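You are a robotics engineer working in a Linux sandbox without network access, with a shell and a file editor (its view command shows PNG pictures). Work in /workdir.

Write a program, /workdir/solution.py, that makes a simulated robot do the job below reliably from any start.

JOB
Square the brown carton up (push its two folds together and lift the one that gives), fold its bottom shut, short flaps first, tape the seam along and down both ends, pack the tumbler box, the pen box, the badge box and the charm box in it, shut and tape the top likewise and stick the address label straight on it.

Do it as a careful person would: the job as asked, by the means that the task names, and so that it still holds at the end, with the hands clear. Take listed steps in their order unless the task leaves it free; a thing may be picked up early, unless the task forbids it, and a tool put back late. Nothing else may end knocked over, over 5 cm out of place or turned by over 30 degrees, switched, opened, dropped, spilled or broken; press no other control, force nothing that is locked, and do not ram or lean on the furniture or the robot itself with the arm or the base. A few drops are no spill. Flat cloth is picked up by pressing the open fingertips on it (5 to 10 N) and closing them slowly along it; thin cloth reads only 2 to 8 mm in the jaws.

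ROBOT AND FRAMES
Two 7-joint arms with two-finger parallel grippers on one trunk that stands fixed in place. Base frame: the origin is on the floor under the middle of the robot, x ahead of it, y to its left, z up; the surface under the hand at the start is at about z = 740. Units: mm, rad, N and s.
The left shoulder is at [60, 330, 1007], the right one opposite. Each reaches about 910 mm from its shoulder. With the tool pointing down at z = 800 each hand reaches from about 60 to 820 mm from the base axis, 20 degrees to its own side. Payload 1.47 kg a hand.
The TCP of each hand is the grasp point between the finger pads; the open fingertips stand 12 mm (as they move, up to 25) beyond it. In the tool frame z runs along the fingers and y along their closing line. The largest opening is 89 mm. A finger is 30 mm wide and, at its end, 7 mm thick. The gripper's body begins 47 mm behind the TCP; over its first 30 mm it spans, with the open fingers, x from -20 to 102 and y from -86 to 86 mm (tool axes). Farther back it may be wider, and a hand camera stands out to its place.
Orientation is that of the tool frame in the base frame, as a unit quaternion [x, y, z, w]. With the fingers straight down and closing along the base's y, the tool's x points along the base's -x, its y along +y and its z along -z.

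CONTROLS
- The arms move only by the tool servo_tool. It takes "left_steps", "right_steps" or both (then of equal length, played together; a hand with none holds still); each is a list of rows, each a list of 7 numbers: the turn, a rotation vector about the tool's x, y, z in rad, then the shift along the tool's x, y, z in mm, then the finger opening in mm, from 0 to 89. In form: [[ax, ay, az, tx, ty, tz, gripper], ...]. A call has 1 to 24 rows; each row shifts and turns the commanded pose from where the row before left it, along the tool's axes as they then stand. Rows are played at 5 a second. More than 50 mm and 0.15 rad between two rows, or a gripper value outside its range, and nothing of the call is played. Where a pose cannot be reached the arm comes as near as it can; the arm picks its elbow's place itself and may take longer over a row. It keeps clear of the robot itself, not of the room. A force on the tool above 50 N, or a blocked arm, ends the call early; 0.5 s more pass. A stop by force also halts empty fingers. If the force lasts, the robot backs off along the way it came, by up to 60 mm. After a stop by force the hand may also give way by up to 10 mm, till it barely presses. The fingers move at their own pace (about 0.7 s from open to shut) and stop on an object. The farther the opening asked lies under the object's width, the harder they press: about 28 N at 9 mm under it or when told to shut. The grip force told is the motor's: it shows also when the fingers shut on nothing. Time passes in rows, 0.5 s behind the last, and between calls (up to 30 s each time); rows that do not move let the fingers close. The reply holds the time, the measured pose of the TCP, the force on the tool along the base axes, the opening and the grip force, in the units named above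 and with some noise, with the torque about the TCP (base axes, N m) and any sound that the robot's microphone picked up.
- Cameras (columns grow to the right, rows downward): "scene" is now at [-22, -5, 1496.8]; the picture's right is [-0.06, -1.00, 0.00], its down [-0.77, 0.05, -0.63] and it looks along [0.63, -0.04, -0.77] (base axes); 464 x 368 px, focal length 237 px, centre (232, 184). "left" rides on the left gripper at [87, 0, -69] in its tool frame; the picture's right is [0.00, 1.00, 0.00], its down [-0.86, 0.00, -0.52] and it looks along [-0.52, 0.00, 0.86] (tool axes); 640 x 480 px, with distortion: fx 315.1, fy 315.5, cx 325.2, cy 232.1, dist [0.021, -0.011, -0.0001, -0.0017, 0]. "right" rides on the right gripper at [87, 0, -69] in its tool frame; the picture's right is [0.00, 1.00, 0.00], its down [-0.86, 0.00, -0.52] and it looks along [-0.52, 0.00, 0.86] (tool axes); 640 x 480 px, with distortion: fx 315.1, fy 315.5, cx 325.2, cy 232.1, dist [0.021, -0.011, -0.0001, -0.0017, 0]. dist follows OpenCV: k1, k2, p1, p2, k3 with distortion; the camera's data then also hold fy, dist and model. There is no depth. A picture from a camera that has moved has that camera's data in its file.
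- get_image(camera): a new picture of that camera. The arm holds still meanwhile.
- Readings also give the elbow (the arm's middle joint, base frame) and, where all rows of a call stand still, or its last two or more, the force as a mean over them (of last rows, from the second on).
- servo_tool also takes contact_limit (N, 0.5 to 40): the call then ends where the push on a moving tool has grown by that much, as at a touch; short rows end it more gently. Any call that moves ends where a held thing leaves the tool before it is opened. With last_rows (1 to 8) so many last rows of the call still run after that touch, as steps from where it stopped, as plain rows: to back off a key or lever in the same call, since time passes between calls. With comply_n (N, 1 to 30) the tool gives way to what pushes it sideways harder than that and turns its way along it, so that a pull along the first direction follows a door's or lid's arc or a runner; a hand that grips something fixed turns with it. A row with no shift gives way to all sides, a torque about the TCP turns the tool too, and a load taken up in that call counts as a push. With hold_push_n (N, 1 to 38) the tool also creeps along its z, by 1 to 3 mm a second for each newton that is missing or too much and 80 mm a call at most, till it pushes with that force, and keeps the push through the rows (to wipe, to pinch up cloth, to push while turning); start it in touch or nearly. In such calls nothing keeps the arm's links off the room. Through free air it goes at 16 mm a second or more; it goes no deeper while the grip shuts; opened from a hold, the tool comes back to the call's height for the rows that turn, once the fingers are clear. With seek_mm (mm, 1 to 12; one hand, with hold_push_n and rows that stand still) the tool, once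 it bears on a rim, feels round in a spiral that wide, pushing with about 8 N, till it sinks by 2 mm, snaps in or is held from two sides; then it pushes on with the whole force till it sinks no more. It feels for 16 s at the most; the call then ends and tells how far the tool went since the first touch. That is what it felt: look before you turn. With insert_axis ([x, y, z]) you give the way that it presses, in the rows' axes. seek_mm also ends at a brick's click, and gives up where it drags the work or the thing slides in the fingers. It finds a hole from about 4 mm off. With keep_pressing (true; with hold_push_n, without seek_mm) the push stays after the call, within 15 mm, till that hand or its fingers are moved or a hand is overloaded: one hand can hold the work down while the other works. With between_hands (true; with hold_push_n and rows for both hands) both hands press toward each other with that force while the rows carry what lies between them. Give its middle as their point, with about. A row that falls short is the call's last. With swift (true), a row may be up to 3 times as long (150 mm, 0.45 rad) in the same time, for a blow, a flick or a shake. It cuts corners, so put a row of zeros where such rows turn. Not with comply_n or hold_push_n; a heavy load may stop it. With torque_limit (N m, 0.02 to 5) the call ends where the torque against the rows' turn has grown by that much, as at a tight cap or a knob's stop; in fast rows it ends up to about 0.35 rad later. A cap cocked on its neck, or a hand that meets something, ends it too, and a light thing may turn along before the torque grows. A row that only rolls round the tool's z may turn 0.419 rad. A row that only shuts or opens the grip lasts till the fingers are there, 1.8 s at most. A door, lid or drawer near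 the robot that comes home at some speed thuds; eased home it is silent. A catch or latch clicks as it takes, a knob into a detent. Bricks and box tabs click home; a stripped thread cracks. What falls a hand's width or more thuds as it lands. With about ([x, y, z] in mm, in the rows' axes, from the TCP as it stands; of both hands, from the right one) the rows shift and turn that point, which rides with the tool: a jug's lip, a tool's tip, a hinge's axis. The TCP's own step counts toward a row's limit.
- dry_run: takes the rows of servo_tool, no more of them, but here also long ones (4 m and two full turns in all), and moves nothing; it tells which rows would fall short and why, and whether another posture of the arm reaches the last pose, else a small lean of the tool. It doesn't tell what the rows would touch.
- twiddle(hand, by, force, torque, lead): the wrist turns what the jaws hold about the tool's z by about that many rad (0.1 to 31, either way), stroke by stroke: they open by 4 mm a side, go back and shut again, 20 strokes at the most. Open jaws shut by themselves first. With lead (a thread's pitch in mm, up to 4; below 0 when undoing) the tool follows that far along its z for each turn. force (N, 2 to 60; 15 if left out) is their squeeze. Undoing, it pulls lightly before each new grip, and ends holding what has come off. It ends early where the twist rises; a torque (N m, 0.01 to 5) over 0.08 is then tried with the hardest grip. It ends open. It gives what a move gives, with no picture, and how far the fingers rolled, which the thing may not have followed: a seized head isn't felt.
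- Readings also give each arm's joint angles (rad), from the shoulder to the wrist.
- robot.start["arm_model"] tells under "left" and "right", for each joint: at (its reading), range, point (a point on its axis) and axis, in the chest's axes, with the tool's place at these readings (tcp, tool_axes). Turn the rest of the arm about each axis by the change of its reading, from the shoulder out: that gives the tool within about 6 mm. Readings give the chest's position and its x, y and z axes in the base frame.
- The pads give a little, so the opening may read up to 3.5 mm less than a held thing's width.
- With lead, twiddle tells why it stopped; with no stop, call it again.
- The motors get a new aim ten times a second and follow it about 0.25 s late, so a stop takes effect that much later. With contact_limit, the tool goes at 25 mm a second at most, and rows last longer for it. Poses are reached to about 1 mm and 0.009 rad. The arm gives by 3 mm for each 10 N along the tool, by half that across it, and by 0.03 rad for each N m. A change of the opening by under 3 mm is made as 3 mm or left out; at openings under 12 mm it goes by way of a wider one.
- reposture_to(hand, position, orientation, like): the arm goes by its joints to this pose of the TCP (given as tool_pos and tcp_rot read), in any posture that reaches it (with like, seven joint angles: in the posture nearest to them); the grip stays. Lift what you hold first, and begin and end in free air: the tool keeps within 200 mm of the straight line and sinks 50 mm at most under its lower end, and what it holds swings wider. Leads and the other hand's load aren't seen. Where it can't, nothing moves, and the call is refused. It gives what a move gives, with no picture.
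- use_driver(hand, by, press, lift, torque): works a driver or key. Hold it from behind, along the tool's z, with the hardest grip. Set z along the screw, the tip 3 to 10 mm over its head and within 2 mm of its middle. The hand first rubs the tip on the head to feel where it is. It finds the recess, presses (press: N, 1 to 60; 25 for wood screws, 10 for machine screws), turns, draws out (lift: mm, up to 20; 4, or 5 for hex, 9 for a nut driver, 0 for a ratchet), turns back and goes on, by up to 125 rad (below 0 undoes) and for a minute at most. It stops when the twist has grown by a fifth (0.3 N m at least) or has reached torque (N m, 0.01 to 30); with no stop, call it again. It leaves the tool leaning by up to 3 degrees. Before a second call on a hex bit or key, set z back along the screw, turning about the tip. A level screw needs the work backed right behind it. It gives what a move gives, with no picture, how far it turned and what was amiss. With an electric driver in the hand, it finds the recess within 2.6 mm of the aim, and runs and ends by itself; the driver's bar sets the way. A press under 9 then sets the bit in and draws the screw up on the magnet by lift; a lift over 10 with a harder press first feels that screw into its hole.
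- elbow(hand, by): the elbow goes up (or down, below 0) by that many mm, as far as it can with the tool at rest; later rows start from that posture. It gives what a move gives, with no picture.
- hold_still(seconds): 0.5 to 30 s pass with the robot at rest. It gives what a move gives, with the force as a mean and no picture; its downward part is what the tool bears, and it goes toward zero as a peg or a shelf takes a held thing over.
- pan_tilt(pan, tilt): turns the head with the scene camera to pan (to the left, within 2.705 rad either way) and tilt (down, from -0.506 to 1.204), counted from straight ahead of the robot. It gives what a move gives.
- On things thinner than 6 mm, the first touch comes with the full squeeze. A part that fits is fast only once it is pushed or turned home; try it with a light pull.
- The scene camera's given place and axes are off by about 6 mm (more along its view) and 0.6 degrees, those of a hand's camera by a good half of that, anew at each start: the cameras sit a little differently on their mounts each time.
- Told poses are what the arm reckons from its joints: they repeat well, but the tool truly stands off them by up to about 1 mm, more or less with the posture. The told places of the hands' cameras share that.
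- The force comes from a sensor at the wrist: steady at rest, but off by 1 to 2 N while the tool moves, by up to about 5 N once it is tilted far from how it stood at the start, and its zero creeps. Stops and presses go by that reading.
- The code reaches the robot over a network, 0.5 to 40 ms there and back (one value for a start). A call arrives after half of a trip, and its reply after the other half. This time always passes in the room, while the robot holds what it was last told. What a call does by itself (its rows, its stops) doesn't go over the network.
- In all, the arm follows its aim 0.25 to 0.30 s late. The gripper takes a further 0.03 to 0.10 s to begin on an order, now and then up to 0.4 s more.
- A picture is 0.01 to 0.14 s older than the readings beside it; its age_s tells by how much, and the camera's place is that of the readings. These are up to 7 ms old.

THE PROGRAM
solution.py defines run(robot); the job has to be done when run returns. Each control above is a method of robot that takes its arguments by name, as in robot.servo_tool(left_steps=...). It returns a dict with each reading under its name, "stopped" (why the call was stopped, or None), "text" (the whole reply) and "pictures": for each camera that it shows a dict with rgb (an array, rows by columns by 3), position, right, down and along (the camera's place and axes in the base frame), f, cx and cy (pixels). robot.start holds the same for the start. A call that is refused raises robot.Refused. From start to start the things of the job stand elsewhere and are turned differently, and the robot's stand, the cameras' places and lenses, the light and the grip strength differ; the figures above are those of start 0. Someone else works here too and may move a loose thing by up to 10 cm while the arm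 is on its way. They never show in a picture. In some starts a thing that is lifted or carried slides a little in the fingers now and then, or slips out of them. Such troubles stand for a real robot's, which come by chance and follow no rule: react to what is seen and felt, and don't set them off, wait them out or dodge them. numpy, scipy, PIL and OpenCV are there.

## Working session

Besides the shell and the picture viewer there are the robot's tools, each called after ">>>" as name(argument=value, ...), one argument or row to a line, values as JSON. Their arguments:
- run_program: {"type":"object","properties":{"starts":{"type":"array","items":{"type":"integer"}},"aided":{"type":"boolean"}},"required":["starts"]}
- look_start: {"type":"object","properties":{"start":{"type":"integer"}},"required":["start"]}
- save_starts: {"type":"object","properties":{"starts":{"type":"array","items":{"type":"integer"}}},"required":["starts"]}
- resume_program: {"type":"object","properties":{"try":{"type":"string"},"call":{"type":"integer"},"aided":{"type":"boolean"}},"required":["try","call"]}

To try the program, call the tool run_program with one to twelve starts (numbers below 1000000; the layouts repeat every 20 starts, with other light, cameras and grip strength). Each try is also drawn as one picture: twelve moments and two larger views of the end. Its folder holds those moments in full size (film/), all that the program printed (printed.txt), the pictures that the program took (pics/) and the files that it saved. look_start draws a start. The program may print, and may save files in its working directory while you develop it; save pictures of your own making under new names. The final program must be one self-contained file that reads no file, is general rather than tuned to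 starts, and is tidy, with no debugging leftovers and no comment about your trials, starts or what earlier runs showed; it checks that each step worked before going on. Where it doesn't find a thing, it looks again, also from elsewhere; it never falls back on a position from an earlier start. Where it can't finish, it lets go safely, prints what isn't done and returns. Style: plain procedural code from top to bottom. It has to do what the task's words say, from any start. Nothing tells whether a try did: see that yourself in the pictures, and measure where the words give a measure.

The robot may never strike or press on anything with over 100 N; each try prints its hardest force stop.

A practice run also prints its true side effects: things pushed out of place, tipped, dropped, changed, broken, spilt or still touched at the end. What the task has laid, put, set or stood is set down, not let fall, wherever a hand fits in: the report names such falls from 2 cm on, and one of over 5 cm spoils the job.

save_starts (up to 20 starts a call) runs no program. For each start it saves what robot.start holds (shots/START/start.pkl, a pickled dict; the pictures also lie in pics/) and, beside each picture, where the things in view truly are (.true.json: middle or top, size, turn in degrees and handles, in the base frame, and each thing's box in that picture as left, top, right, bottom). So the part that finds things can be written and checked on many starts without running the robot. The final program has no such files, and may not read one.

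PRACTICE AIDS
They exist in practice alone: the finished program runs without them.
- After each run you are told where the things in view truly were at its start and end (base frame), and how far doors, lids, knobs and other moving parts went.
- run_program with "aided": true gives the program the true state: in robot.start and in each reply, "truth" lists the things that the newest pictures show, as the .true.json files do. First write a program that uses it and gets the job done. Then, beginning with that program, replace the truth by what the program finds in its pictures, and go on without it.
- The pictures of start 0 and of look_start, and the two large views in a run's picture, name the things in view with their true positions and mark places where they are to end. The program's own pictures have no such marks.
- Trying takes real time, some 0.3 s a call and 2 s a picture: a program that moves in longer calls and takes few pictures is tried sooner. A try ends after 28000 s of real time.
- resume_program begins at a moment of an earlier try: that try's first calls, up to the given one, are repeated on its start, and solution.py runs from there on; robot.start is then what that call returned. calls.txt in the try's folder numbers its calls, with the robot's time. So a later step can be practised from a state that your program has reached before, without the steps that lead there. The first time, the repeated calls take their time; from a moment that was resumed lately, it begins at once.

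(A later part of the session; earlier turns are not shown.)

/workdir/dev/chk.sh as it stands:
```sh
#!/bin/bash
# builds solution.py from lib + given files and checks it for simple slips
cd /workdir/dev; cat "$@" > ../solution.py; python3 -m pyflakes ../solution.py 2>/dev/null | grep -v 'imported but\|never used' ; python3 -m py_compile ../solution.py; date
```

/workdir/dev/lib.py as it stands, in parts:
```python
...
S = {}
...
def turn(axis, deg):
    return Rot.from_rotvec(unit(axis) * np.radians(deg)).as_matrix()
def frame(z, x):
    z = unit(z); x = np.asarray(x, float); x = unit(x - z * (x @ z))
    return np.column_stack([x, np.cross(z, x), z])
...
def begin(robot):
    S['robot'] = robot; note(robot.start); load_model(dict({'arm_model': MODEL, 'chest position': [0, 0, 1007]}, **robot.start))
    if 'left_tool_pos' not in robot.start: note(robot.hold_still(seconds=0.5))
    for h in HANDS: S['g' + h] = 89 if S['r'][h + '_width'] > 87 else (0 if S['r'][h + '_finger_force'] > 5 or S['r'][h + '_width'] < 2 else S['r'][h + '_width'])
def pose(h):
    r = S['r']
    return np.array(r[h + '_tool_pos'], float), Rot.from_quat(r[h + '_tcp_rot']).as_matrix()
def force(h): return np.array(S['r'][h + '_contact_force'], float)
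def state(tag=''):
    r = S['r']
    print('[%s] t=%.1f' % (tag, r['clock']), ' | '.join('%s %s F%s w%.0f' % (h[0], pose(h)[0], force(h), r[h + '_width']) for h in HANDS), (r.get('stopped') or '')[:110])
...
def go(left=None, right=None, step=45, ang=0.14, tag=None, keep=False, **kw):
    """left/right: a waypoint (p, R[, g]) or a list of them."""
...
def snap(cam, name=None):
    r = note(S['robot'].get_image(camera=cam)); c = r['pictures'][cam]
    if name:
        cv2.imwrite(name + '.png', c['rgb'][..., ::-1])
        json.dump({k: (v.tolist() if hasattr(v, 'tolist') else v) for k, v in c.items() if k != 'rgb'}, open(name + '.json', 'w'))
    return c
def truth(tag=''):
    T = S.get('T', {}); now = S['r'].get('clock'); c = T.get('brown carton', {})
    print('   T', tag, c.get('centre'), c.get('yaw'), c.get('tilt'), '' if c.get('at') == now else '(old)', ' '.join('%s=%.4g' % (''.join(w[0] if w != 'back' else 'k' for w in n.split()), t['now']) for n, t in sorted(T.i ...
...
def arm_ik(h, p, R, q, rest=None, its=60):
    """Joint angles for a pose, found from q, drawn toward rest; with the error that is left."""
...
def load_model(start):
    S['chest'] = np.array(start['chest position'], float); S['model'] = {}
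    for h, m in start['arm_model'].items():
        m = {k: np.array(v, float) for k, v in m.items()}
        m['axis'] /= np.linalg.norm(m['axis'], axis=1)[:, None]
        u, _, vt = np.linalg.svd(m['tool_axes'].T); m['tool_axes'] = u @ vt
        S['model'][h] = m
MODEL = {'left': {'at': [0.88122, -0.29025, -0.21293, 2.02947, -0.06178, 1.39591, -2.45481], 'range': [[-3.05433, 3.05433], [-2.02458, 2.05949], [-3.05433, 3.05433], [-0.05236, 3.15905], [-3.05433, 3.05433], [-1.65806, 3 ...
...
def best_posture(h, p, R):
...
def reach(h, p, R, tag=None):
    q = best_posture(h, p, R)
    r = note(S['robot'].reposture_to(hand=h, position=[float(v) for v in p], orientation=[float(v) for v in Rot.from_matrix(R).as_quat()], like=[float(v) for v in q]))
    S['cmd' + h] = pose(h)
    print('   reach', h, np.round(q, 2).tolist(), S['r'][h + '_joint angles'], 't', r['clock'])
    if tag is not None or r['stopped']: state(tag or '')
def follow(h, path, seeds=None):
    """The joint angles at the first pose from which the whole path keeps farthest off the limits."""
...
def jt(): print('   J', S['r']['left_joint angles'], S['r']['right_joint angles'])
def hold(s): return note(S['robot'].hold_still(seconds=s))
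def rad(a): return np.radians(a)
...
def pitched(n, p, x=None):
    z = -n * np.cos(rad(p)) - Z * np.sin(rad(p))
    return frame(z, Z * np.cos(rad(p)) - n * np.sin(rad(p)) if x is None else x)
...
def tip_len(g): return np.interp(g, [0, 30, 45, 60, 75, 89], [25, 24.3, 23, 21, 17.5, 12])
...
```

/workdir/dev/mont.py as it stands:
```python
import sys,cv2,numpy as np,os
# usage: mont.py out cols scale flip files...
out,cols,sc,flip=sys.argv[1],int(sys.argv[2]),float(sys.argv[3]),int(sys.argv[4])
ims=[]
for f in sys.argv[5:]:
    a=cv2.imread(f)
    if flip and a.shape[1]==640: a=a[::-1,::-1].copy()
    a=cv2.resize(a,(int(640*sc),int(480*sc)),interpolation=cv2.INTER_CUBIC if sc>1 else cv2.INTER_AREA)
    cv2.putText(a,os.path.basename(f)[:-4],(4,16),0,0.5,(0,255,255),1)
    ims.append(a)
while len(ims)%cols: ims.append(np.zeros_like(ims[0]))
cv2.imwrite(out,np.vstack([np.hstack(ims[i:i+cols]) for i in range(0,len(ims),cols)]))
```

>>> resume_program(
  try="016_start0",
  call=81,
  aided=true,
)

```text
start 0: the program ran to its end; ended at 203 s after 44 calls; force stops 0; side effects: oc carton back bottom is still touched; oc carton front bottom is still touched; picture: runs/018_start0/film.png
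truly, at the start (base frame, mm): brown carton middle [440.0, -160.0, 742.0], turned -90.0 degrees; tumbler box middle [538.0, 242.0, 768.0], turned -148.0 degrees; brown carton inside top [395.0, -160.0, 828.0], turned -90.0 degrees; pen box middle [388.0, 87.0, 752.0], turned -77.0 degrees; badge box middle [618.0, -77.0, 755.0], turned 21.0 degrees; charm box middle [511.0, 8.0, 752.0], turned 122.0 degrees; address label middle [650.0, 75.0, 830.0], turned -90.0 degrees; brown carton back bottom flap middle [346.0, -330.0, 752.0], turned to 0.0 degrees (shut 90.0, open 0.0); brown carton back wall middle [440.0, -330.0, 752.0], turned to 178.0 degrees (shut 90.0, open 0.0); brown carton front bottom flap middle [346.0, -160.0, 742.0], turned to 0.0 degrees (shut 90.0, open 0.0); brown carton left bottom flap middle [350.0, -125.0, 749.0], turned to 0.0 degrees (shut 90.0, open 0.0); brown carton left wall middle [440.0, -125.0, 749.0], turned to 2.0 degrees (shut 90.0, open 0.0); brown carton back top flap middle [534.0, -330.0, 752.0], turned to 0.0 degrees (shut 90.0, open 0.0); brown carton front top flap middle [534.0, -160.0, 742.0], turned to 0.0 degrees (shut 90.0, open 0.0); brown carton left top flap middle [530.0, -125.0, 749.0], turned to 0.0 degrees (shut 90.0, open 0.0); label block middle [650.0, 75.0, 785.0], turned -90.0 degrees
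truly, at the end (base frame, mm): brown carton middle [399.0, -241.0, 876.0], turned -90.0 degrees; tumbler box middle [538.0, 242.0, 768.0], turned -148.0 degrees; brown carton inside top [485.0, -241.0, 921.0], turned -90.0 degrees; pen box middle [388.0, 87.0, 752.0], turned -77.0 degrees; badge box middle [618.0, -77.0, 755.0], turned 21.0 degrees; charm box middle [511.0, 8.0, 752.0], turned 122.0 degrees; address label middle [650.0, 75.0, 830.0], turned -90.0 degrees; brown carton left bottom flap middle [486.0, -162.0, 924.0], turned to 89.5 degrees (shut 90.0, open 0.0); brown carton back bottom flap middle [529.0, -241.0, 930.0], turned to 85.6 degrees (shut 90.0, open 0.0); brown carton front bottom flap middle [442.0, -241.0, 930.0], turned to 86.1 degrees (shut 90.0, open 0.0); brown carton left wall middle [486.0, -119.0, 876.0], turned to 89.9 degrees (shut 90.0, open 0.0); brown carton back wall middle [572.0, -241.0, 876.0], turned to 90.1 degrees (shut 90.0, open 0.0); brown carton right bottom flap middle [485.0, -320.0, 924.0], turned to 89.5 degrees (shut 90.0, open 0.0); brown carton left top flap middle [486.0, -119.0, 787.0], turned to -0.0 degrees (shut 90.0, open 0.0); brown carton back top flap middle [572.0, -241.0, 783.0], turned to 1.0 degrees (shut 90.0, open 0.0); brown carton front top flap middle [400.0, -241.0, 783.0], turned to 1.4 degrees (shut 90.0, open 0.0)
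truly, parts that move: brown carton back bottom flap turns from 90 (shut) to 0 (open) degrees: 0 at the start, 0 to 89 on the way, 85.6 at the end; brown carton back wall turns from 90 (shut) to 0 (open) degrees: 178 at the start, 89.5 to 178 on the way, 90.1 at the end; brown carton front bottom flap turns from 90 (shut) to 0 (open) degrees: 0 at the start, 0 to 88.6 on the way, 86.1 at the end; brown carton left bottom flap turns from 90 (shut) to 0 (open) degrees: 0 at the start, 0 to 95 on the way, 89.5 at the end; brown carton left wall turns from 90 (shut) to 0 (open) degrees: 2 at the start, 2 to 90.5 on the way, 89.9 at the end; brown carton back top flap turns from 90 (shut) to 0 (open) degrees: 0 at the start, -1.9 to 2.9 on the way, 1 at the end; brown carton front top flap turns from 90 (shut) to 0 (open) degrees: 0 at the start, -0.4 to 1.4 on the way, 1.4 at the end; brown carton left top flap turns from 90 (shut) to 0 (open) degrees: 0 at the start, 0 to 0 on the way, -0 at the end
8 lw=90 rbf=88.8 rtf=-0 rw=90
[long 90] t=181.0 l [ 452.8 -141.1 1064.7] F[ 0.  -0.4  0.1] w0 | r [ 487.3 -285.8  954.8] F[ 0.  -0.1  3.6] w0 
   T  [400.0, -241.0, 876.0] -90.0 90  kbf=88.6 ktf=1.6 kw=90 fbf=47.4 lbf=89.6 lw=90 rbf=89.6 rtf=-0 rw=90
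   J [0.747, 0.204, 0.028, 1.637, 0.386, 1.0, 0.607] [0.452, -0.134, -0.428, 2.224, 0.166, 1.04, -0.056]
[held] t=187.5 l [ 452.8 -141.1 1064.6] F[ 0.  -0.3  0.1] w0 | r [ 487.3 -285.8  954.4] F[ 0.3 -0.1  2.9] w0 
[released] t=191.5 l [ 452.9 -141.2 1064.6] F[ 0.1 -0.2  0.1] w0 | r [ 518.8 -285.3 1074.5] F[-0.2 -0.4 -0.5] w0 
   T  [399.0, -241.0, 876.0] -90.0 90  kbf=49.8 ktf=1.1 kw=90 fbf=47.4 lbf=87.3 ltf=-0 lw=90 rbf=87.2 rw=90
[bridge] t=196.0 l [ 486.5 -167.2 1032.5] F[ 0.3 -0.1  0.5] w76 | r [ 519.1 -485.3 1114.7] F[-0.1 -0.1 -0.3] w0 
   J [0.572, 0.344, 0.223, 1.574, 0.38, 0.888, -0.995] [0.162, 0.129, -0.641, 1.485, 0.253, 1.646, -0.471]
[bridge 975] t=197.5 l [ 486.  -167.4  997.1] F[ 0.1 -0.6 -0.1] w76 | r [ 519.2 -485.4 1114.7] F[-0.2 -0.2 -0.4] w0 
   T  [399.0, -241.0, 876.0] -90.0 90  kbf=49.8 ktf=1.1 kw=90 fbf=47.4 lbf=87.3 ltf=-0 lw=90 rbf=87.2 rw=90
[bridge 955] t=198.7 l [ 486.5 -167.9  981.3] F[0.1 0.  4.3] w76 | r [ 519.1 -485.3 1114.7] F[-0.1 -0.2 -0.3] w0 
   T  [399.0, -241.0, 876.0] -90.0 90  kbf=57.2 ktf=1 kw=90.1 fbf=58.6 lbf=87.9 ltf=-0 lw=89.9 rbf=87.9 rw=89.9
[bridge 940] t=199.8 l [ 487.  -168.7  968.3] F[-0.2 -0.9  7. ] w77 | r [ 519.  -485.3 1114.8] F[-0.2 -0.1 -0.3] w0 
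   T  [399.0, -241.0, 876.0] -90.0 90  kbf=69.6 ktf=1 kw=90.1 fbf=70.8 lbf=88.6 ltf=-0 lw=89.9 rbf=88.6 rw=89.9
[bridge 932] t=200.8 l [ 486.6 -168.8  961.5] F[ 0.3 -1.   7.2] w77 | r [ 519.  -485.3 1114.8] F[-0.1 -0.2 -0.4] w0 
   T  [399.0, -241.0, 876.0] -90.0 90  kbf=76.5 ktf=1 kw=90.1 fbf=77.3 ftf=1.4 lbf=89 ltf=-0 lw=89.9 rbf=89
[bridge 928] t=201.6 l [ 486.9 -169.2  957.5] F[ 0.  -0.8  8.4] w78 | r [ 519.  -485.3 1114.8] F[-0.2 -0.2 -0.3] w0 
   T  [399.0, -241.0, 876.0] -90.0 90  kbf=80.4 ktf=1 kw=90.1 fbf=81.1 ftf=1.4 lbf=89.2 ltf=-0 lw=89.9 rbf=89.2
[bridge 925] t=202.3 l [ 487.1 -168.9  955.5] F[ 0.1 -1.9  8.8] w78 | r [ 519.  -485.3 1114.8] F[-0.2 -0.3 -0.3] w0 
   T  [399.0, -241.0, 876.0] -90.0 90  kbf=82.7 ktf=1 kw=90.1 fbf=83.3 ftf=1.4 lbf=89.3 ltf=-0 lw=89.9 rbf=89.3
[bridge 922] t=203.1 l [ 487.  -169.3  952.7] F[ 0.1 -1.6  9.4] w78 | r [ 519.  -485.3 1114.8] F[-0.2 -0.3 -0.3] w0 
   T  [399.0, -241.0, 876.0] -90.0 90  kbf=85.6 ktf=1 kw=90.1 fbf=86.1 ftf=1.4 lbf=89.5 ltf=-0 lw=89.9 rbf=89.5
```

```bash
cd /workdir; cut -c1-150 runs/018_start0/printed.txt | head -48; cd runs/018_start0; python3 ../../dev/mont.py ../../tmp/a.png 2 1 0 s1.png s2.png s3.png l3.png
```

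```text
[begin] t=141.0 l [ 485.5  -57.2 1044.7] F[ 0.  -0.1  0.2] w50 | r [ 485.7 -423.1 1045.4] F[-0.3  0.  -0.2] w50 
   reach right score 0.48 [0.6, -0.04, -0.4, 1.78, -0.01, 1.4, 0.2] [0.614, -0.04, -0.417, 1.78, -0.012, 1.395, 0.199] t 146.2
   reach left score 0.39 [0.83, 0.06, 0.02, 1.74, 0.36, 1.01, 0.71] [0.724, 0.058, 0.127, 1.745, 0.346, 1.009, 0.716] t 150.0
[over] t=151.1 l [ 397.9 -140.  1049.8] F[ 0.1 -0.4  0.1] w0 | r [ 520.1 -240.7  986.3] F[-0.4  0.   0. ] w89 
[hold] t=153.3 l [ 397.7 -140.1 1050.1] F[-0.1 -0.3  0.1] w0 | r [ 520.6 -240.7  931.4] F[-1.1  0.   3.2] w89 
   T  [398.0, -240.0, 876.0] -90.0 90  kbf=0 ktf=1.2 kw=90.2 fbf=0 ftf=1.3 lbf=94.5 lw=89.8 rbf=94.2 rw=89.8
[long 0] t=154.2 l [ 398.2 -139.9 1036.6] F[-0.1  0.4  2.7] w0 | r [ 520.6 -240.8  931.4] F[-0.7  0.   3.2] w89 
   T  [398.0, -240.0, 876.0] -90.0 90  kbf=0 ktf=1.2 kw=90.2 fbf=0.3 ftf=1.3 lbf=94.5 lw=89.8 rbf=94.2 rw=89.8
[long 3] t=155.0 l [ 402.3 -139.8 1036.2] F[-1.1  1.4  5.4] w0 | r [ 520.8 -240.8  931.5] F[-0.2 -0.1  2.8] w89 
   T  [398.0, -240.0, 876.0] -90.0 90  kbf=0 ktf=1.3 kw=90.2 fbf=3 ftf=1.2 lbf=94.5 lw=89.8 rbf=94.2 rw=89.8
[long 8] t=155.7 l [ 409.6 -139.8 1035. ] F[-2.1  2.3  7. ] w0 | r [ 521.  -240.8  931.6] F[ 0.7 -0.1  2.7] w89 
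   T  [399.0, -240.0, 876.0] -90.0 90  kbf=0 ktf=1.6 kw=90.2 fbf=7.6 ftf=0.9 lbf=94.5 lw=89.8 rbf=94.2 rw=89.8
[long 14] t=156.7 l [ 417.5 -141.2 1033.8] F[-3.2  2.1  7.3] w0 | r [ 521.2 -240.9  931.6] F[ 1.2 -0.3  2.6] w89 
   T  [399.0, -241.0, 876.0] -91.0 90  kbf=0 ktf=2.1 kw=89.8 fbf=12.2 lbf=94.4 ltf=-0 lw=90.2 rbf=94.1 rw=90.2
[long 20] t=157.6 l [ 425.7 -141.6 1032.1] F[-3.6  1.5  7.6] w0 | r [ 521.2 -240.9  931.6] F[ 1.1 -0.3  2.8] w89 
   T  [400.0, -241.0, 876.0] -91.0 90  kbf=0 ktf=2.6 kw=89.7 fbf=17.2 ftf=-0.1 lbf=94.4 lw=90.3 rbf=94 rw=90.3
[long 30] t=158.6 l [ 439.3 -141.9 1027.2] F[-2.8 -0.1  6.1] w0 | r [ 521.1 -240.9  931.6] F[ 0.6 -0.4  3.2] w89 
   T  [401.0, -241.0, 876.0] -91.0 90  kbf=0 ktf=2.9 kw=89.5 fbf=26.6 ftf=-0.4 lbf=94.4 lw=90.5 rbf=94 rw=90.5
[long 45] t=159.7 l [ 458.  -142.1 1015.2] F[-1.6 -1.   5.3] w0 | r [ 520.9 -240.9  931.5] F[ 0.7 -0.3  3. ] w89 
   T  [401.0, -241.0, 876.0] -91.0 90  kbf=0 ktf=2.8 kw=89.5 fbf=41.5 ftf=-0.3 lbf=94.5 lw=90.5 rbf=94.1 rw=90.5
[long 60] t=160.9 l [ 472.7 -142.4  998.3] F[-0.2 -2.6  5.1] w0 | r [ 520.4 -240.9  931.4] F[-0.6 -0.4  3.4] w89 
   T  [400.0, -241.0, 876.0] -91.0 90  kbf=0 ktf=2.5 kw=89.6 fbf=57.1 ftf=-0 lbf=94.6 lw=90.4 rbf=94.2 rw=90.4
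[long 75] t=162.1 l [ 482.1 -142.1  977.2] F[ 0.2 -0.9  4.3] w0 | r [ 520.1 -240.8  931.2] F[-0.8 -0.3  3.4] w89 
   T  [400.0, -241.0, 876.0] -90.0 90  kbf=0 ktf=2 kw=89.7 fbf=72.9 ftf=0.5 lbf=94.8 lw=90.3 rbf=94.4 rw=90.3
[long 90] t=163.2 l [ 485.7 -142.1  955.2] F[ 1.2 -1.4  3.5] w0 | r [ 519.9 -240.9  930.8] F[-1.3 -0.3  3.2] w89 
   T  [399.0, -241.0, 876.0] -90.0 90  kbf=0 ktf=1.6 kw=89.7 fbf=88.2 lbf=95 ltf=-0 lw=90.3 rbf=94.6 rw=90.3
   J [0.724, 0.354, 0.03, 1.737, 0.475, 0.775, 0.447] [0.588, 0.038, -0.398, 2.108, 0.012, 0.998, 0.182]
[up] t=165.2 l [ 485.2 -142.   954.7] F[ 0.5 -1.   3.7] w0 | r [ 520.1 -240.6 1051.8] F[-0.2  0.1 -0.3] w89 
   T  [399.0, -241.0, 876.0] -90.0 90  kbf=0 ktf=1.3 kw=89.8 fbf=88.4 ftf=1.1 lbf=89.6 ltf=-0 lw=90.2 rbf=89.6
[out] t=166.7 l [ 484.9 -142.   954.5] F[ 0.1 -0.7  3.2] w0 | r [ 574.5 -286.  1060.5] F[-0.2 -0.1  0.1] w0 
   J [0.724, 0.356, 0.03, 1.737, 0.475, 0.777, 0.447] [0.435, 0.138, -0.478, 1.634, 0.267, 1.401, -0.087]
[released] t=170.5 l [ 453.1 -141.  1065. ] F[ 0.  -0.5  0.1] w0 | r [ 574.5 -286.1 1060.3] F[-0.1 -0.1  0. ] w0 
   T  [399.0, -241.0, 876.0] -90.0 90  kbf=0 ktf=1.2 kw=90 fbf=47.7 lbf=87 ltf=-0 lw=90 rbf=87.2 rw=90
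[long 0] t=172.0 l [ 452.8 -141.2 1064.6] F[ 0.  -0.4  0.1] w0 | r [ 574.2 -286.2 1037.1] F[-0.5 -0.1  3.5] w0 
   T  [399.0, -241.0, 877.0] -90.0 90  kbf=0 ktf=1.2 kw=90 fbf=47.6 lbf=87 lw=90 rbf=87.2 rtf=-0 rw=90
[long 3] t=172.7 l [ 452.8 -141.1 1064.7] F[ 0.1 -0.4  0.2] w0 | r [ 571.  -286.4 1037. ] F[ 0.6 -0.5  7.1] w0 
   T  [399.0, -241.0, 876.0] -90.0 90  kbf=1.8 ktf=1.2 kw=90 fbf=47.5 lbf=87 lw=90 rbf=87.2 rtf=-0 rw=90
[long 8] t=173.5 l [ 452.8 -141.1 1064.7] F[ 0.1 -0.4  0. ] w0 | r [ 564.1 -286.6 1036.5] F[ 1.2 -0.4  9.2] w0 
   T  [398.0, -241.0, 876.0] -90.0 90  kbf=5.4 ktf=0.3 kw=90 fbf=47.4 lbf=87 lw=90 rbf=87.2 rtf=-0 rw=90
[long 14] t=174.4 l [ 452.7 -141.1 1064.7] F[ 0.  -0.5  0.1] w0 | r [ 555.7 -286.4 1035.5] F[ 1.8 -0.2  9.3] w0 
   T  [396.0, -241.0, 876.0] -90.0 90  kbf=9.7 ktf=-1 kw=90 fbf=47.4 lbf=87 lw=90 rbf=87.2 rtf=-0 rw=90
[long 20] t=175.4 l [ 452.8 -141.1 1064.7] F[ 0.  -0.3  0.2] w0 | r [ 547.2 -286.  1034.1] F[ 2.   0.  11.2] w0 
   T  [394.0, -241.0, 876.0] -90.0 90  kbf=14.5 ktf=-1.7 kw=90 fbf=47.4 lbf=87 lw=90 rbf=87.2 rtf=-0 rw=90
[long 30] t=176.3 l [ 452.8 -141.1 1064.7] F[ 0.1 -0.4  0.2] w0 | r [ 533.2 -286.  1029.4] F[ 0.9 -0.5 10.3] w0 
   T  [394.0, -241.0, 876.0] -90.0 90  kbf=24.5 ktf=-1.9 kw=90 fbf=47.4 lbf=87 lw=90 rbf=87.2 rtf=-0 rw=90
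[long 45] t=177.5 l [ 452.8 -141.1 1064.7] F[ 0.1 -0.5  0.1] w0 | r [ 514.4 -286.2 1015. ] F[-0.1 -0.4  6.4] w0 
   T  [398.0, -241.0, 876.0] -90.0 90  kbf=42.7 ktf=0.6 kw=90 fbf=47.4 lbf=87 lw=90 rbf=87.2 rtf=-0 rw=90
[long 60] t=178.7 l [ 452.8 -141.2 1064.7] F[ 0.1 -0.4  0. ] w0 | r [ 500.  -286.1  997.3] F[ 0.  -0.1  4.7] w0 
```

```bash
cd /workdir/dev; tail -3 ../runs/018_start0/calls.txt; cat > k4.py <<'EOF'
exec(open('/workdir/dev/lib.py').read())
np.set_printoptions(precision=2)
load_model({'arm_model':MODEL,'chest position':[0,0,1007]})
def hand(roller,u,v,delta,sign):
    w=np.cross(u,v); d=rad(delta)
    return np.asarray(roller,float)-187*u+33.5*v-2.5*w, frame(-w*np.cos(d)+u*np.sin(d),u*sign)
def gun_pose(roller,t,alpha,delta,sign):
    a=rad(alpha); u=-np.cos(a)*t-np.sin(a)*Z; v=-np.sin(a)*t+np.cos(a)*Z
    return hand(roller,u,v,delta,sign)
def tape(c,t,top,delta,sign):
    c=np.array([c[0],c[1],top])
    return [gun_pose(c+s*t+dz*Z,t,a,delta,sign) for s,dz,a in [(-160,-45,82),(-135,-45,82),(-135,0,80),(-120,12,78),(-40,12,70),(40,12,60),(120,12,45),(135,0,40),(135,-50,40),(135,-50,55)]]
def interp(A,B,n):
    rv=Rot.from_matrix(A[1].T@B[1]).as_rotvec()
    return [(A[0]+(B[0]-A[0])*k/n,A[1]@Rot.from_rotvec(rv*k/n).as_matrix()) for k in range(1,n+1)]
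def run(h,P,q):
    lim=S['model'][h]['range']; Q=[];E=0
    for p,R in P:
        q,e=arm_ik(h,p,R,q); Q.append(q); E=max(E,e)
    Q=np.array(Q); m=np.minimum(Q-lim[:,0],lim[:,1]-Q).min(0)
    return m.min()-E,m.argmin()+1,Q
if __name__=='__main__':
  u=turn(Z,10)@X; v=np.cross(Z,u); roller=np.array([474,-591,771.5])+141.5*u-50.5*v
  for sign,delta in ((1,30),(-1,20),(-1,0),(1,0)):
    for az,c in ((90,(485,-241)),(90,(560,-241)),(190,(540,-200))):
      t=turn(Z,az)@X; T=tape(c,t,929,delta,sign)
      G=hand(roller,u,v,delta,sign); U=(G[0]+200*Z,G[1])
      sc,q=follow('right',T); print(sign,delta,az,c,'tape alone %.2f'%sc,q)
      q0=best_posture('right',*G)
      mid=gun_pose([c[0]-40,c[1]-250,1050] if az==90 else [c[0]+100,c[1]-100,1050],t,10,delta,sign)
      for nm,P in (('direct',[G,U]+interp(U,T[0],20)+T),('via',[G,U]+interp(U,mid,15)+interp(mid,T[0],10)+T)):
        m,j,Q=run('right',P,q0); print('    ',nm,'%.2f j%d'%(m,j),Q[0],Q[-10],Q[-1])
EOF
python3 k4.py
```

```text
123 203.1 s servo_tool
124 203.1 s get_image
125 203.1 s get_image
1 30 90 (485, -241) tape alone 0.36 [ 0.34 -0.76 -0.72  2.7  -1.44  0.12 -2.34]
     direct 0.11 j4 [-0.2   0.35 -0.54  2.36  1.42  0.57 -2.14] [ 0.07 -0.66 -0.48  2.78 -0.97 -0.07 -2.7 ] [-0.74  0.24  1.83  2.18 -1.48  1.35 -1.76]
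     via -0.16 j6 [-0.2   0.35 -0.54  2.36  1.42  0.57 -2.14] [ 1.45 -1.15 -0.84  2.57  1.39 -1.17  1.18] [ 1.81  0.63 -0.96  1.7   2.34 -0.9   1.15]
1 30 90 (560, -241) tape alone 0.35 [ 0.9  -0.72 -1.07  2.44 -1.74  0.32 -2.1 ]
     direct 0.27 j4 [-0.2   0.35 -0.54  2.36  1.42  0.57 -2.14] [-0.08 -0.3  -0.31  2.52 -1.09 -0.23 -2.45] [ 0.17  0.12  0.7   2.02 -1.44  1.08 -1.83]
     via -0.27 j5 [-0.2   0.35 -0.54  2.36  1.42  0.57 -2.14] [ 0.29 -0.26 -0.38  2.15  2.9  -0.18 -0.01] [-1.51 -0.86  2.01  1.42  2.73 -0.78  0.78]
1 30 190 (540, -200) tape alone 0.05 [-0.17  0.77  0.17  0.95  0.92  1.61  1.22]
     direct 0.10 j4 [-0.2   0.35 -0.54  2.36  1.42  0.57 -2.14] [-0.01  0.78 -0.15  0.93  1.13  1.7   1.18] [-0.09 -0.72 -0.35  2.72  0.9   1.48  0.45]
     via 0.06 j4 [-0.2   0.35 -0.54  2.36  1.42  0.57 -2.14] [ 0.09  0.8  -0.37  0.92  1.28  1.77  1.16] [ 0.16 -0.81 -0.53  2.73  0.79  1.34  0.56]
-1 20 90 (485, -241) tape alone 0.23 [ 0.64 -1.   -0.97  2.69 -2.12  0.29  1.26]
     direct -0.06 j7 [-0.15  0.35 -0.53  2.35  1.09  0.48  1.35] [ 0.3  -0.66 -0.58  2.53 -2.85  0.01  2.34] [-1.13 -1.56  1.11  1.93 -2.1  -0.75  2.83]
     via -949.21 j1 [-0.15  0.35 -0.53  2.35  1.09  0.48  1.35] [ 1.14  1.1  -2.14  2.69 -1.03 -1.5   1.23] [ 1.73  1.95 -2.39  1.98 -1.64 -1.18  2.61]
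-1 20 90 (560, -241) tape alone 0.36 [ 0.99 -0.86 -1.16  2.46 -2.26  0.36  1.41]
     direct -0.30 j5 [-0.15  0.35 -0.53  2.35  1.09  0.48  1.35] [ 0.5  -0.39 -0.67  2.31 -3.05  0.07  2.65] [-1.38 -1.56  1.1   1.77 -1.93 -0.76  2.73]
     via -303.62 j1 [-0.15  0.35 -0.53  2.35  1.09  0.48  1.35] [ 2.81 -2.02 -0.14  2.47  0.25 -1.66  3.05] [ 3.05 -1.93 -0.76  1.84 -0.48 -1.66  3.05]
-1 20 190 (540, -200) tape alone -0.24 [ 0.04  0.86 -0.35  0.92  1.42  1.85 -2.01]
     direct -362.80 j7 [-0.15  0.35 -0.53  2.35  1.09  0.48  1.35] [ 0.13  0.89 -0.56  0.93  1.57  1.92  3.05] [ 1.37  0.9  -2.22  2.56  1.22  2.53  3.02]
     via -362.80 j7 [-0.15  0.35 -0.53  2.35  1.09  0.48  1.35] [ 0.13  0.89 -0.56  0.93  1.57  1.92  3.05] [ 1.37  0.9  -2.22  2.56  1.22  2.53  3.02]
-1 0 90 (485, -241) tape alone 0.03 [ 1.05 -0.67 -1.3   2.99 -0.17 -1.1  -0.71]
     direct -2.36 j5 [-0.07  0.41 -0.57  2.23  0.39  0.6   2.03] [ 0.73 -1.18 -1.12  2.75 -3.05  0.43  1.94] [ 1.   -0.11 -0.04  2.48 -2.04  1.16  1.86]
     via -378.11 j1 [-0.07  0.41 -0.57  2.23  0.39  0.6   2.03] [ 2.28 -2.02 -0.73  3.01  0.15 -1.66  3.05] [ 3.05 -2.02 -0.97  2.26 -0.66 -1.66  3.05]
-1 0 90 (560, -241) tape alone 0.24 [ 1.46 -0.7  -1.56  2.74 -0.08 -1.1  -0.81]
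     direct -19.83 j5 [-0.07  0.41 -0.57  2.23  0.39  0.6   2.03] [ 1.07 -1.1  -1.28  2.55 -3.05  0.54  1.9 ] [ 1.53  0.06 -0.75  2.3  -2.16  1.01  1.92]
     via -277.61 j5 [-0.07  0.41 -0.57  2.23  0.39  0.6   2.03] [ 0.28 -0.4  -0.49  2.59  2.84  0.64  3.05] [-1.11 -1.38  1.44  1.94  3.05 -0.09  3.05]
-1 0 190 (540, -200) tape alone -0.43 [ 2.67 -1.85 -0.79  0.93 -0.75  1.56 -1.32]
     direct -357.54 j7 [-0.07  0.41 -0.57  2.23  0.39  0.6   2.03] [-0.09  0.98 -0.14  0.9   1.57  1.93  3.05] [-0.46 -0.13 -0.07  2.5   1.02  2.03  3.05]
     via -357.54 j7 [-0.07  0.41 -0.57  2.23  0.39  0.6   2.03] [-0.09  0.98 -0.14  0.9   1.57  1.93  3.05] [-0.46 -0.13 -0.07  2.5   1.02  2.03  3.05]
1 0 90 (485, -241) tape alone 0.02 [ 0.82 -1.42 -1.27  2.77 -2.88  0.47 -1.63]
     direct -2.80 j5 [-0.25  0.37 -0.4   2.24  0.26  0.57 -1.02] [ 0.73 -1.18 -1.12  2.75 -3.05  0.43 -1.2 ] [ 1.   -0.11 -0.05  2.48 -2.04  1.16 -1.28]
     via -0.29 j5 [-0.25  0.37 -0.4   2.24  0.26  0.57 -1.02] [ 0.15 -0.72 -0.44  2.79  2.78  0.53 -0.11] [-0.87 -1.46  1.5   2.13  3.05 -0.14  0.91]
1 0 90 (560, -241) tape alone 0.14 [ 1.47 -0.81 -1.52  2.74 -0.03 -1.1   2.2 ]
     direct -30.31 j5 [-0.25  0.37 -0.4   2.24  0.26  0.57 -1.02] [ 1.07 -1.1  -1.28  2.55 -3.05  0.54 -1.24] [ 1.53  0.06 -0.75  2.3  -2.16  1.01 -1.22]
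     via -1.42 j5 [-0.25  0.37 -0.4   2.24  0.26  0.57 -1.02] [-0.14 -0.36 -0.08  2.6   2.8   0.69  0.1 ] [-1.11 -1.45  1.52  1.97  3.05 -0.06  0.92]
1 0 190 (540, -200) tape alone 0.26 [-0.27  1.    0.28  0.9   1.26  1.78  1.13]
     direct 0.33 j4 [-0.25  0.37 -0.4   2.24  0.26  0.57 -1.02] [-0.14  0.98 -0.03  0.89  1.49  1.89  1.11] [-0.29 -0.13 -0.23  2.5   1.02  2.01  0.04]
     via 0.31 j4 [-0.25  0.37 -0.4   2.24  0.26  0.57 -1.02] [-0.04  0.99 -0.25  0.89  1.66  1.97  1.11] [ 0.   -0.15 -0.52  2.51  1.    1.98  0.06]
```

```bash
cd /workdir/dev; cat >> lib.py <<'EOF'
GUN = dict(delta=30, u=-187, w=1.0)
def gun_hand(roller, u, v, g=0):
    w = np.cross(u, v); d = rad(GUN['delta'])
    return np.asarray(roller, float) + GUN['u'] * u + 33.5 * v + GUN['w'] * w, frame(-w * np.cos(d) + u * np.sin(d), u), g
def gun_pose(roller, t, alpha):
    a = rad(alpha); return gun_hand(roller, -np.cos(a) * t - np.sin(a) * Z, -np.sin(a) * t + np.cos(a) * Z)
def tq(h): return np.round(S['r'][h + '_torque'], 2).tolist()
def extra(r): return r['text'].split('head pan')[1].split('\n', 1)[1].strip()[:200] if '\n' in r['text'].split('head pan')[1] else ''
def corner_pose(point, R, g):
    return np.asarray(point, float) + 15 * R[:, 0] - tip_len(g) * R[:, 2], R, g
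EOF
cat > e15.py <<'EOF'
def run(robot):
    begin(robot); state('begin')
    c = np.array([485.7, -241, 928.5]); t = Y
    p, R = pose('left'); corner = p + tip_len(77) * R[:, 2] - 15 * R[:, 0]; corner[2] = 914
    S['cmdleft'] = corner_pose(corner + 8 * Z, R, 76)[:2]; S['gleft'] = 76
    go(left=[corner_pose(corner, pitched(Y, a), 76) for a in (60, 52, 44, 35)], keep=True, ang=0.08, tag='lean'); snap('left', 'l0'); truth()
    u = turn(Z, 10) @ X; v = np.cross(Z, u); roller = np.array([474, -591, 771.5]) + 141.5 * u - 50.5 * v
    G = lambda dz, g: gun_hand(roller + dz * Z, u, v, g)
    reach('right', *G(130, 0)[:2])
    go(right=G(130, 50)); go(right=G(0, 50), step=30, tag='down')
    go(right=G(0, 0), tag='grip'); print(S['r']['right_width'], S['r']['right_finger_force']); snap('right', 'r0')
    go(right=[G(40, 0), G(200, 0), gun_pose(c - 240 * t + 60 * Z, t, 82)], step=30, tag='turned'); jt()
    snap('right', 'r1'); snap('left', 'l1'); snap('scene', 's1'); print(S['T']['blue tape gun'], tq('right'))
    go(right=gun_pose(c - 155 * t - 45 * Z, t, 84), step=25, tag='near'); jt(); hold(0.5); state('still'); print(tq('right')); snap('left', 'l2'); snap('scene', 's2'); print(S['T']['blue tape gun'])
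    for s in (-145, -140, -136, -132, -128, -124):
        r = go(right=gun_pose(c + s * t - 45 * Z, t, 84), keep=True, tag='in %d' % s); print(tq('right'), extra(r))
        if force('right')[1] < -4: break
    for dz in (-35, -20, -5):
        r = go(right=gun_pose(c + s * t + dz * Z, t, 84), keep=True, step=5, tag='up %d' % dz); print(tq('right'), extra(r)); truth()
    snap('left', 'l3')
    for ds, dz in ((-126, 3), (-120, 6), (-110, 6), (-95, 6), (-75, 6)):
        r = go(right=gun_pose(c + max(s, ds) * t + dz * Z, t, 84), keep=True, step=5, tag='over %d' % ds); print(tq('right'), extra(r)); truth()
    snap('left', 'l4'); snap('scene', 's4'); print(list(S['T']))
EOF
./chk.sh lib.py e15.py
```

```text
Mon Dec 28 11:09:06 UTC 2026
```

>>> resume_program(
  try="018_start0",
  call=123,
  aided=true,
)

```text
start 0: the program ran to its end; ended at 235 s after 32 calls; force stops 0; side effects: oc carton back bottom is still touched; oc carton front bottom is still touched; oc gun is still touched; picture: runs/019_start0/film.png
truly, at the start (base frame, mm): brown carton middle [440.0, -160.0, 742.0], turned -90.0 degrees; tumbler box middle [538.0, 242.0, 768.0], turned -148.0 degrees; brown carton inside top [395.0, -160.0, 828.0], turned -90.0 degrees; pen box middle [388.0, 87.0, 752.0], turned -77.0 degrees; badge box middle [618.0, -77.0, 755.0], turned 21.0 degrees; charm box middle [511.0, 8.0, 752.0], turned 122.0 degrees; address label middle [650.0, 75.0, 830.0], turned -90.0 degrees; brown carton back bottom flap middle [346.0, -330.0, 752.0], turned to 0.0 degrees (shut 90.0, open 0.0); brown carton back wall middle [440.0, -330.0, 752.0], turned to 178.0 degrees (shut 90.0, open 0.0); brown carton front bottom flap middle [346.0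, -160.0, 742.0], turned to 0.0 degrees (shut 90.0, open 0.0); brown carton left bottom flap middle [350.0, -125.0, 749.0], turned to 0.0 degrees (shut 90.0, open 0.0); brown carton left wall middle [440.0, -125.0, 749.0], turned to 2.0 degrees (shut 90.0, open 0.0); brown carton back top flap middle [534.0, -330.0, 752.0], turned to 0.0 degrees (shut 90.0, open 0.0); brown carton front top flap middle [534.0, -160.0, 742.0], turned to 0.0 degrees (shut 90.0, open 0.0); brown carton left top flap middle [530.0, -125.0, 749.0], turned to 0.0 degrees (shut 90.0, open 0.0); label block middle [650.0, 75.0, 785.0], turned -90.0 degrees
truly, at the end (base frame, mm): brown carton middle [399.0, -241.0, 876.0], turned -90.0 degrees; tumbler box middle [538.0, 242.0, 768.0], turned -148.0 degrees; brown carton inside top [486.0, -241.0, 921.0], turned -90.0 degrees; pen box middle [388.0, 87.0, 752.0], turned -77.0 degrees; badge box middle [618.0, -77.0, 755.0], turned 21.0 degrees; charm box middle [511.0, 8.0, 752.0], turned 122.0 degrees; brown carton left bottom flap middle [487.0, -162.0, 923.0], turned to 90.0 degrees (shut 90.0, open 0.0); blue tape gun middle [488.0, -351.0, 1087.0], turned -89.0 degrees; brown carton left wall middle [487.0, -119.0, 876.0], turned to 89.9 degrees (shut 90.0, open 0.0); brown carton back bottom flap middle [530.0, -241.0, 927.0], turned to 90.3 degrees (shut 90.0, open 0.0); brown carton front bottom flap middle [443.0, -241.0, 927.0], turned to 90.3 degrees (shut 90.0, open 0.0); brown carton back wall middle [573.0, -241.0, 876.0], turned to 90.1 degrees (shut 90.0, open 0.0); brown carton right bottom flap middle [486.0, -320.0, 923.0], turned to 90.0 degrees (shut 90.0, open 0.0); brown carton left top flap middle [487.0, -119.0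, 787.0], turned to -0.0 degrees (shut 90.0, open 0.0); brown carton front top flap middle [400.0, -241.0, 783.0], turned to 0.9 degrees (shut 90.0, open 0.0); brown carton right top flap middle [486.0, -363.0, 787.0], turned to -0.0 degrees (shut 90.0, open 0.0)
truly, parts that move: brown carton back bottom flap turns from 90 (shut) to 0 (open) degrees: 0 at the start, 0 to 90.3 on the way, 90.3 at the end; brown carton back wall turns from 90 (shut) to 0 (open) degrees: 178 at the start, 89.5 to 178 on the way, 90.1 at the end; brown carton front bottom flap turns from 90 (shut) to 0 (open) degrees: 0 at the start, 0 to 90.3 on the way, 90.3 at the end; brown carton left bottom flap turns from 90 (shut) to 0 (open) degrees: 0 at the start, 0 to 95 on the way, 90 at the end; brown carton left wall turns from 90 (shut) to 0 (open) degrees: 2 at the start, 2 to 90.5 on the way, 89.9 at the end; brown carton back top flap turns from 90 (shut) to 0 (open) degrees: 0 at the start, -1.9 to 2.9 on the way, 1.5 at the end; brown carton front top flap turns from 90 (shut) to 0 (open) degrees: 0 at the start, -0.4 to 1.4 on the way, 0.9 at the end; brown carton left top flap turns from 90 (shut) to 0 (open) degrees: 0 at the start, 0 to 0 on the way, -0 at the end
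.8] F[ 0.1 -1.9 15.6] w78 | r [ 485.  -387.6 1072.6] F[-0.8 -1.6 -4.2] w22 
[-0.01, -0.08, 0.09] 
[in -128] t=225.8 l [ 487.8 -160.6  948.8] F[ 0.2 -1.9 15.6] w78 | r [ 484.4 -384.6 1073. ] F[-0.9 -4.4 -4.1] w22 
[-0.49, -0.08, 0.04] 
[up -35] t=226.8 l [ 487.8 -160.5  948.8] F[ 0.1 -1.6 15.8] w78 | r [ 484.6 -385.  1082.5] F[-1.  -3.7 -4.6] w22 
[-0.41, -0.05, 0.03] 
   T  [399.0, -241.0, 877.0] -90.0 90  kbf=90.3 kw=90 fbf=90.3 ftf=0.9 lbf=90 ltf=-0 lw=90 rbf=90 rtf=-0
[up -20] t=227.9 l [ 487.8 -160.3  948.9] F[-0.2 -1.2 15.8] w78 | r [ 484.2 -384.5 1096.6] F[-0.8 -4.1 -4.4] w22 
[-0.51, -0.09, 0.0] 
   T  [399.0, -241.0, 877.0] -90.0 90  kbf=90.3 kw=90 fbf=90.3 ftf=0.9 lbf=90 ltf=-0 lw=90 rbf=90 rtf=-0
[up -5] t=229.1 l [ 487.9 -160.1  948.8] F[-0.5 -0.5 16.2] w78 | r [ 484.5 -384.  1111.8] F[-1.1 -4.3 -4.6] w22 
[-0.5, -0.02, 0.04] 
   T  [399.0, -240.0, 877.0] -90.0 90  kbf=90.3 kw=90 fbf=90.3 ftf=0.9 lbf=90 ltf=-0 lw=90 rbf=90 rtf=-0
[over -126] t=230.1 l [ 487.9 -160.6  948.7] F[ 0.4 -1.9 15.7] w78 | r [ 484.8 -381.7 1121.7] F[-0.9 -3.3 -2.1] w22 
[-0.29, -0.02, 0.13] heard: rip
   T  [399.0, -241.0, 876.0] -90.0 90  kbf=90.3 kw=90 fbf=90.3 ftf=0.9 lbf=90 ltf=-0 lw=90 rbf=90 rtf=-0
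[over -120] t=231.1 l [ 487.9 -160.5  948.7] F[ 0.6 -2.1 15.6] w78 | r [ 484.8 -376.5 1124.7] F[-1.4 -4.1 -1.5] w22 
[-0.42, 0.06, 0.15] 
   T  [399.0, -241.0, 876.0] -90.0 90  kbf=90.3 kw=90 fbf=90.3 ftf=0.9 lbf=90 ltf=-0 lw=90 rbf=90 rtf=-0
[over -110] t=232.0 l [ 487.9 -160.5  948.7] F[ 0.2 -1.6 16. ] w78 | r [ 484.9 -368.2 1126.5] F[-0.6 -7.9  0.8] w22 
[-1.16, -0.05, 0.15] 
   T  [399.0, -241.0, 876.0] -90.0 90  kbf=90.3 kw=90.1 fbf=90.3 ftf=0.9 lbf=90 ltf=-0 lw=89.9 rbf=90 rtf=-0
[over -95] t=233.2 l [ 487.8 -160.5  948.7] F[ 0.5 -2.1 15.8] w78 | r [ 484.3 -349.9 1129.6] F[-0.8 -2.1  6.2] w22 
[0.06, 0.06, 0.13] heard: rip
   T  [399.0, -241.0, 876.0] -90.0 90  kbf=90.3 kw=90.1 fbf=90.3 ftf=0.9 lbf=90 ltf=-0 lw=89.9 rbf=90 rtf=-0
[over -75] t=234.5 l [ 487.8 -160.5  948.7] F[ 0.4 -2.  15.8] w78 | r [ 484.6 -329.4 1129.6] F[-1.4 -1.6  4.7] w22 
[0.08, 0.1, 0.09] heard: rip
   T  [399.0, -241.0, 876.0] -90.0 90  kbf=90.3 kw=90.1 fbf=90.3 ftf=0.9 lbf=90 ltf=-0 lw=89.9 rbf=90 rtf=-0
['brown carton', 'tumbler box', 'inside', 'pen box', 'badge box', 'charm box', 'address label', 'left bottom flap', 'back bottom flap', 'front bottom flap', 'left wall', 'back wall', 'right bottom flap', 'left top flap', 'back top flap', 'front top flap', 'blue tape gun', 'right top flap']
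```

```bash
cd /workdir; cut -c1-190 runs/019_start0/printed.txt | head -40; cd runs/019_start0; python3 ../../dev/mont.py ../../tmp/a.png 3 0.9 1 r0.png r1.png s1.png l1.png l2.png s2.png l3.png l4.png s4.png
```

```text
[begin] t=203.1 l [ 487.1 -169.2  952.8] F[ 0.1 -1.6  9.4] w78 | r [ 519.  -485.  1114.8] F[-0.2 -0.3 -0.3] w0 
[lean] t=205.0 l [ 487.6 -160.8  948.8] F[ 0.2 -1.7 15.7] w78 | r [ 518.8 -485.  1114.8] F[-0.3 -0.1 -0.3] w0 
   T  [399.0, -241.0, 876.0] -90.0 90  kbf=90.3 ktf=1.6 kw=90.1 fbf=90.3 ftf=0.9 lbf=90 ltf=-0 lw=89.9 rbf=90
   reach right [0.69, -0.61, -1.47, 2.46, -0.35, 0.47, -0.74] [0.686, -0.595, -1.473, 2.457, -0.333, 0.471, -0.752] t 207.2
[down] t=210.0 l [ 488.  -160.7  948.8] F[ 0.  -2.2 15.4] w78 | r [ 432.5 -615.6  772.6] F[-0.6 -0.3 -0.2] w50 
[grip] t=211.3 l [ 488.  -160.7  948.8] F[-0.7 -1.2 15.9] w78 | r [ 432.1 -615.7  772.9] F[ 0.1 -0.4 -0.4] w22 
22.1 27.9
[turned] t=218.8 l [ 487.8 -160.6  948.9] F[ 0.3 -1.9 15.5] w78 | r [ 485.7 -489.6 1177.3] F[-0.9 -0.6 -4.5] w22 
   J [0.239, 0.401, 0.546, 1.902, 1.218, 0.529, -1.881] [0.717, -1.145, -0.841, 2.44, -1.169, 0.661, -2.805]
{'name': 'blue tape gun', 'centre': [489.0, -513.0, 1135.0], 'size': [307.0, 125.0, 58.0], 'yaw': -89.0, 'tilt': 90, 'foot_top_z': [974.0, 1296.0], 'handles': [[489.0, -483.0, 1225.0]], 'at'
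[near] t=220.8 l [ 487.8 -160.6  948.9] F[ 0.1 -1.9 15.6] w78 | r [ 483.8 -409.8 1072.5] F[-0.7 -0.7 -4.5] w22 
   J [0.239, 0.401, 0.546, 1.902, 1.218, 0.529, -1.881] [0.632, -1.012, -0.904, 2.7, -1.574, 0.407, -2.33]
[still] t=221.8 l [ 487.8 -160.6  948.9] F[ 0.1 -1.9 15.7] w78 | r [ 484.1 -410.1 1072.7] F[-0.9 -0.7 -4.3] w22 
[0.16, -0.07, 0.1]
{'name': 'blue tape gun', 'centre': [488.0, -432.0, 1030.0], 'size': [307.0, 125.0, 58.0], 'yaw': -86.0, 'tilt': 90, 'foot_top_z': [870.0, 1189.0], 'handles': [[488.0, -405.0, 1121.0]], 'at'
[in -145] t=222.7 l [ 487.8 -160.6  948.8] F[ 0.3 -2.2 15.4] w78 | r [ 484.9 -400.6 1072.4] F[-0.9 -0.7 -4.2] w22 
[0.18, -0.07, 0.1] 
[in -140] t=223.6 l [ 487.8 -160.6  948.9] F[ 0.2 -2.  15.7] w78 | r [ 484.5 -395.  1073. ] F[-0.8 -0.7 -4.4] w22 
[0.16, -0.09, 0.08] 
[in -136] t=224.3 l [ 487.8 -160.6  948.8] F[ 0.3 -1.8 15.7] w78 | r [ 484.5 -391.4 1072.6] F[-0.7 -0.7 -4.4] w22 
[0.17, -0.08, 0.11] 
[in -132] t=225.1 l [ 487.8 -160.6  948.8] F[ 0.1 -1.9 15.6] w78 | r [ 485.  -387.6 1072.6] F[-0.8 -1.6 -4.2] w22 
[-0.01, -0.08, 0.09] 
[in -128] t=225.8 l [ 487.8 -160.6  948.8] F[ 0.2 -1.9 15.6] w78 | r [ 484.4 -384.6 1073. ] F[-0.9 -4.4 -4.1] w22 
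[-0.49, -0.08, 0.04] 
[up -35] t=226.8 l [ 487.8 -160.5  948.8] F[ 0.1 -1.6 15.8] w78 | r [ 484.6 -385.  1082.5] F[-1.  -3.7 -4.6] w22 
[-0.41, -0.05, 0.03] 
   T  [399.0, -241.0, 877.0] -90.0 90  kbf=90.3 kw=90 fbf=90.3 ftf=0.9 lbf=90 ltf=-0 lw=90 rbf=90 rtf=-0
[up -20] t=227.9 l [ 487.8 -160.3  948.9] F[-0.2 -1.2 15.8] w78 | r [ 484.2 -384.5 1096.6] F[-0.8 -4.1 -4.4] w22 
[-0.51, -0.09, 0.0] 
   T  [399.0, -241.0, 877.0] -90.0 90  kbf=90.3 kw=90 fbf=90.3 ftf=0.9 lbf=90 ltf=-0 lw=90 rbf=90 rtf=-0
[up -5] t=229.1 l [ 487.9 -160.1  948.8] F[-0.5 -0.5 16.2] w78 | r [ 484.5 -384.  1111.8] F[-1.1 -4.3 -4.6] w22 
[-0.5, -0.02, 0.04] 
   T  [399.0, -240.0, 877.0] -90.0 90  kbf=90.3 kw=90 fbf=90.3 ftf=0.9 lbf=90 ltf=-0 lw=90 rbf=90 rtf=-0
[over -126] t=230.1 l [ 487.9 -160.6  948.7] F[ 0.4 -1.9 15.7] w78 | r [ 484.8 -381.7 1121.7] F[-0.9 -3.3 -2.1] w22 
[-0.29, -0.02, 0.13] heard: rip
   T  [399.0, -241.0, 876.0] -90.0 90  kbf=90.3 kw=90 fbf=90.3 ftf=0.9 lbf=90 ltf=-0 lw=90 rbf=90 rtf=-0
[over -120] t=231.1 l [ 487.9 -160.5  948.7] F[ 0.6 -2.1 15.6] w78 | r [ 484.8 -376.5 1124.7] F[-1.4 -4.1 -1.5] w22 
[-0.42, 0.06, 0.15] 
   T  [399.0, -241.0, 876.0] -90.0 90  kbf=90.3 kw=90 fbf=90.3 ftf=0.9 lbf=90 ltf=-0 lw=90 rbf=90 rtf=-0
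```

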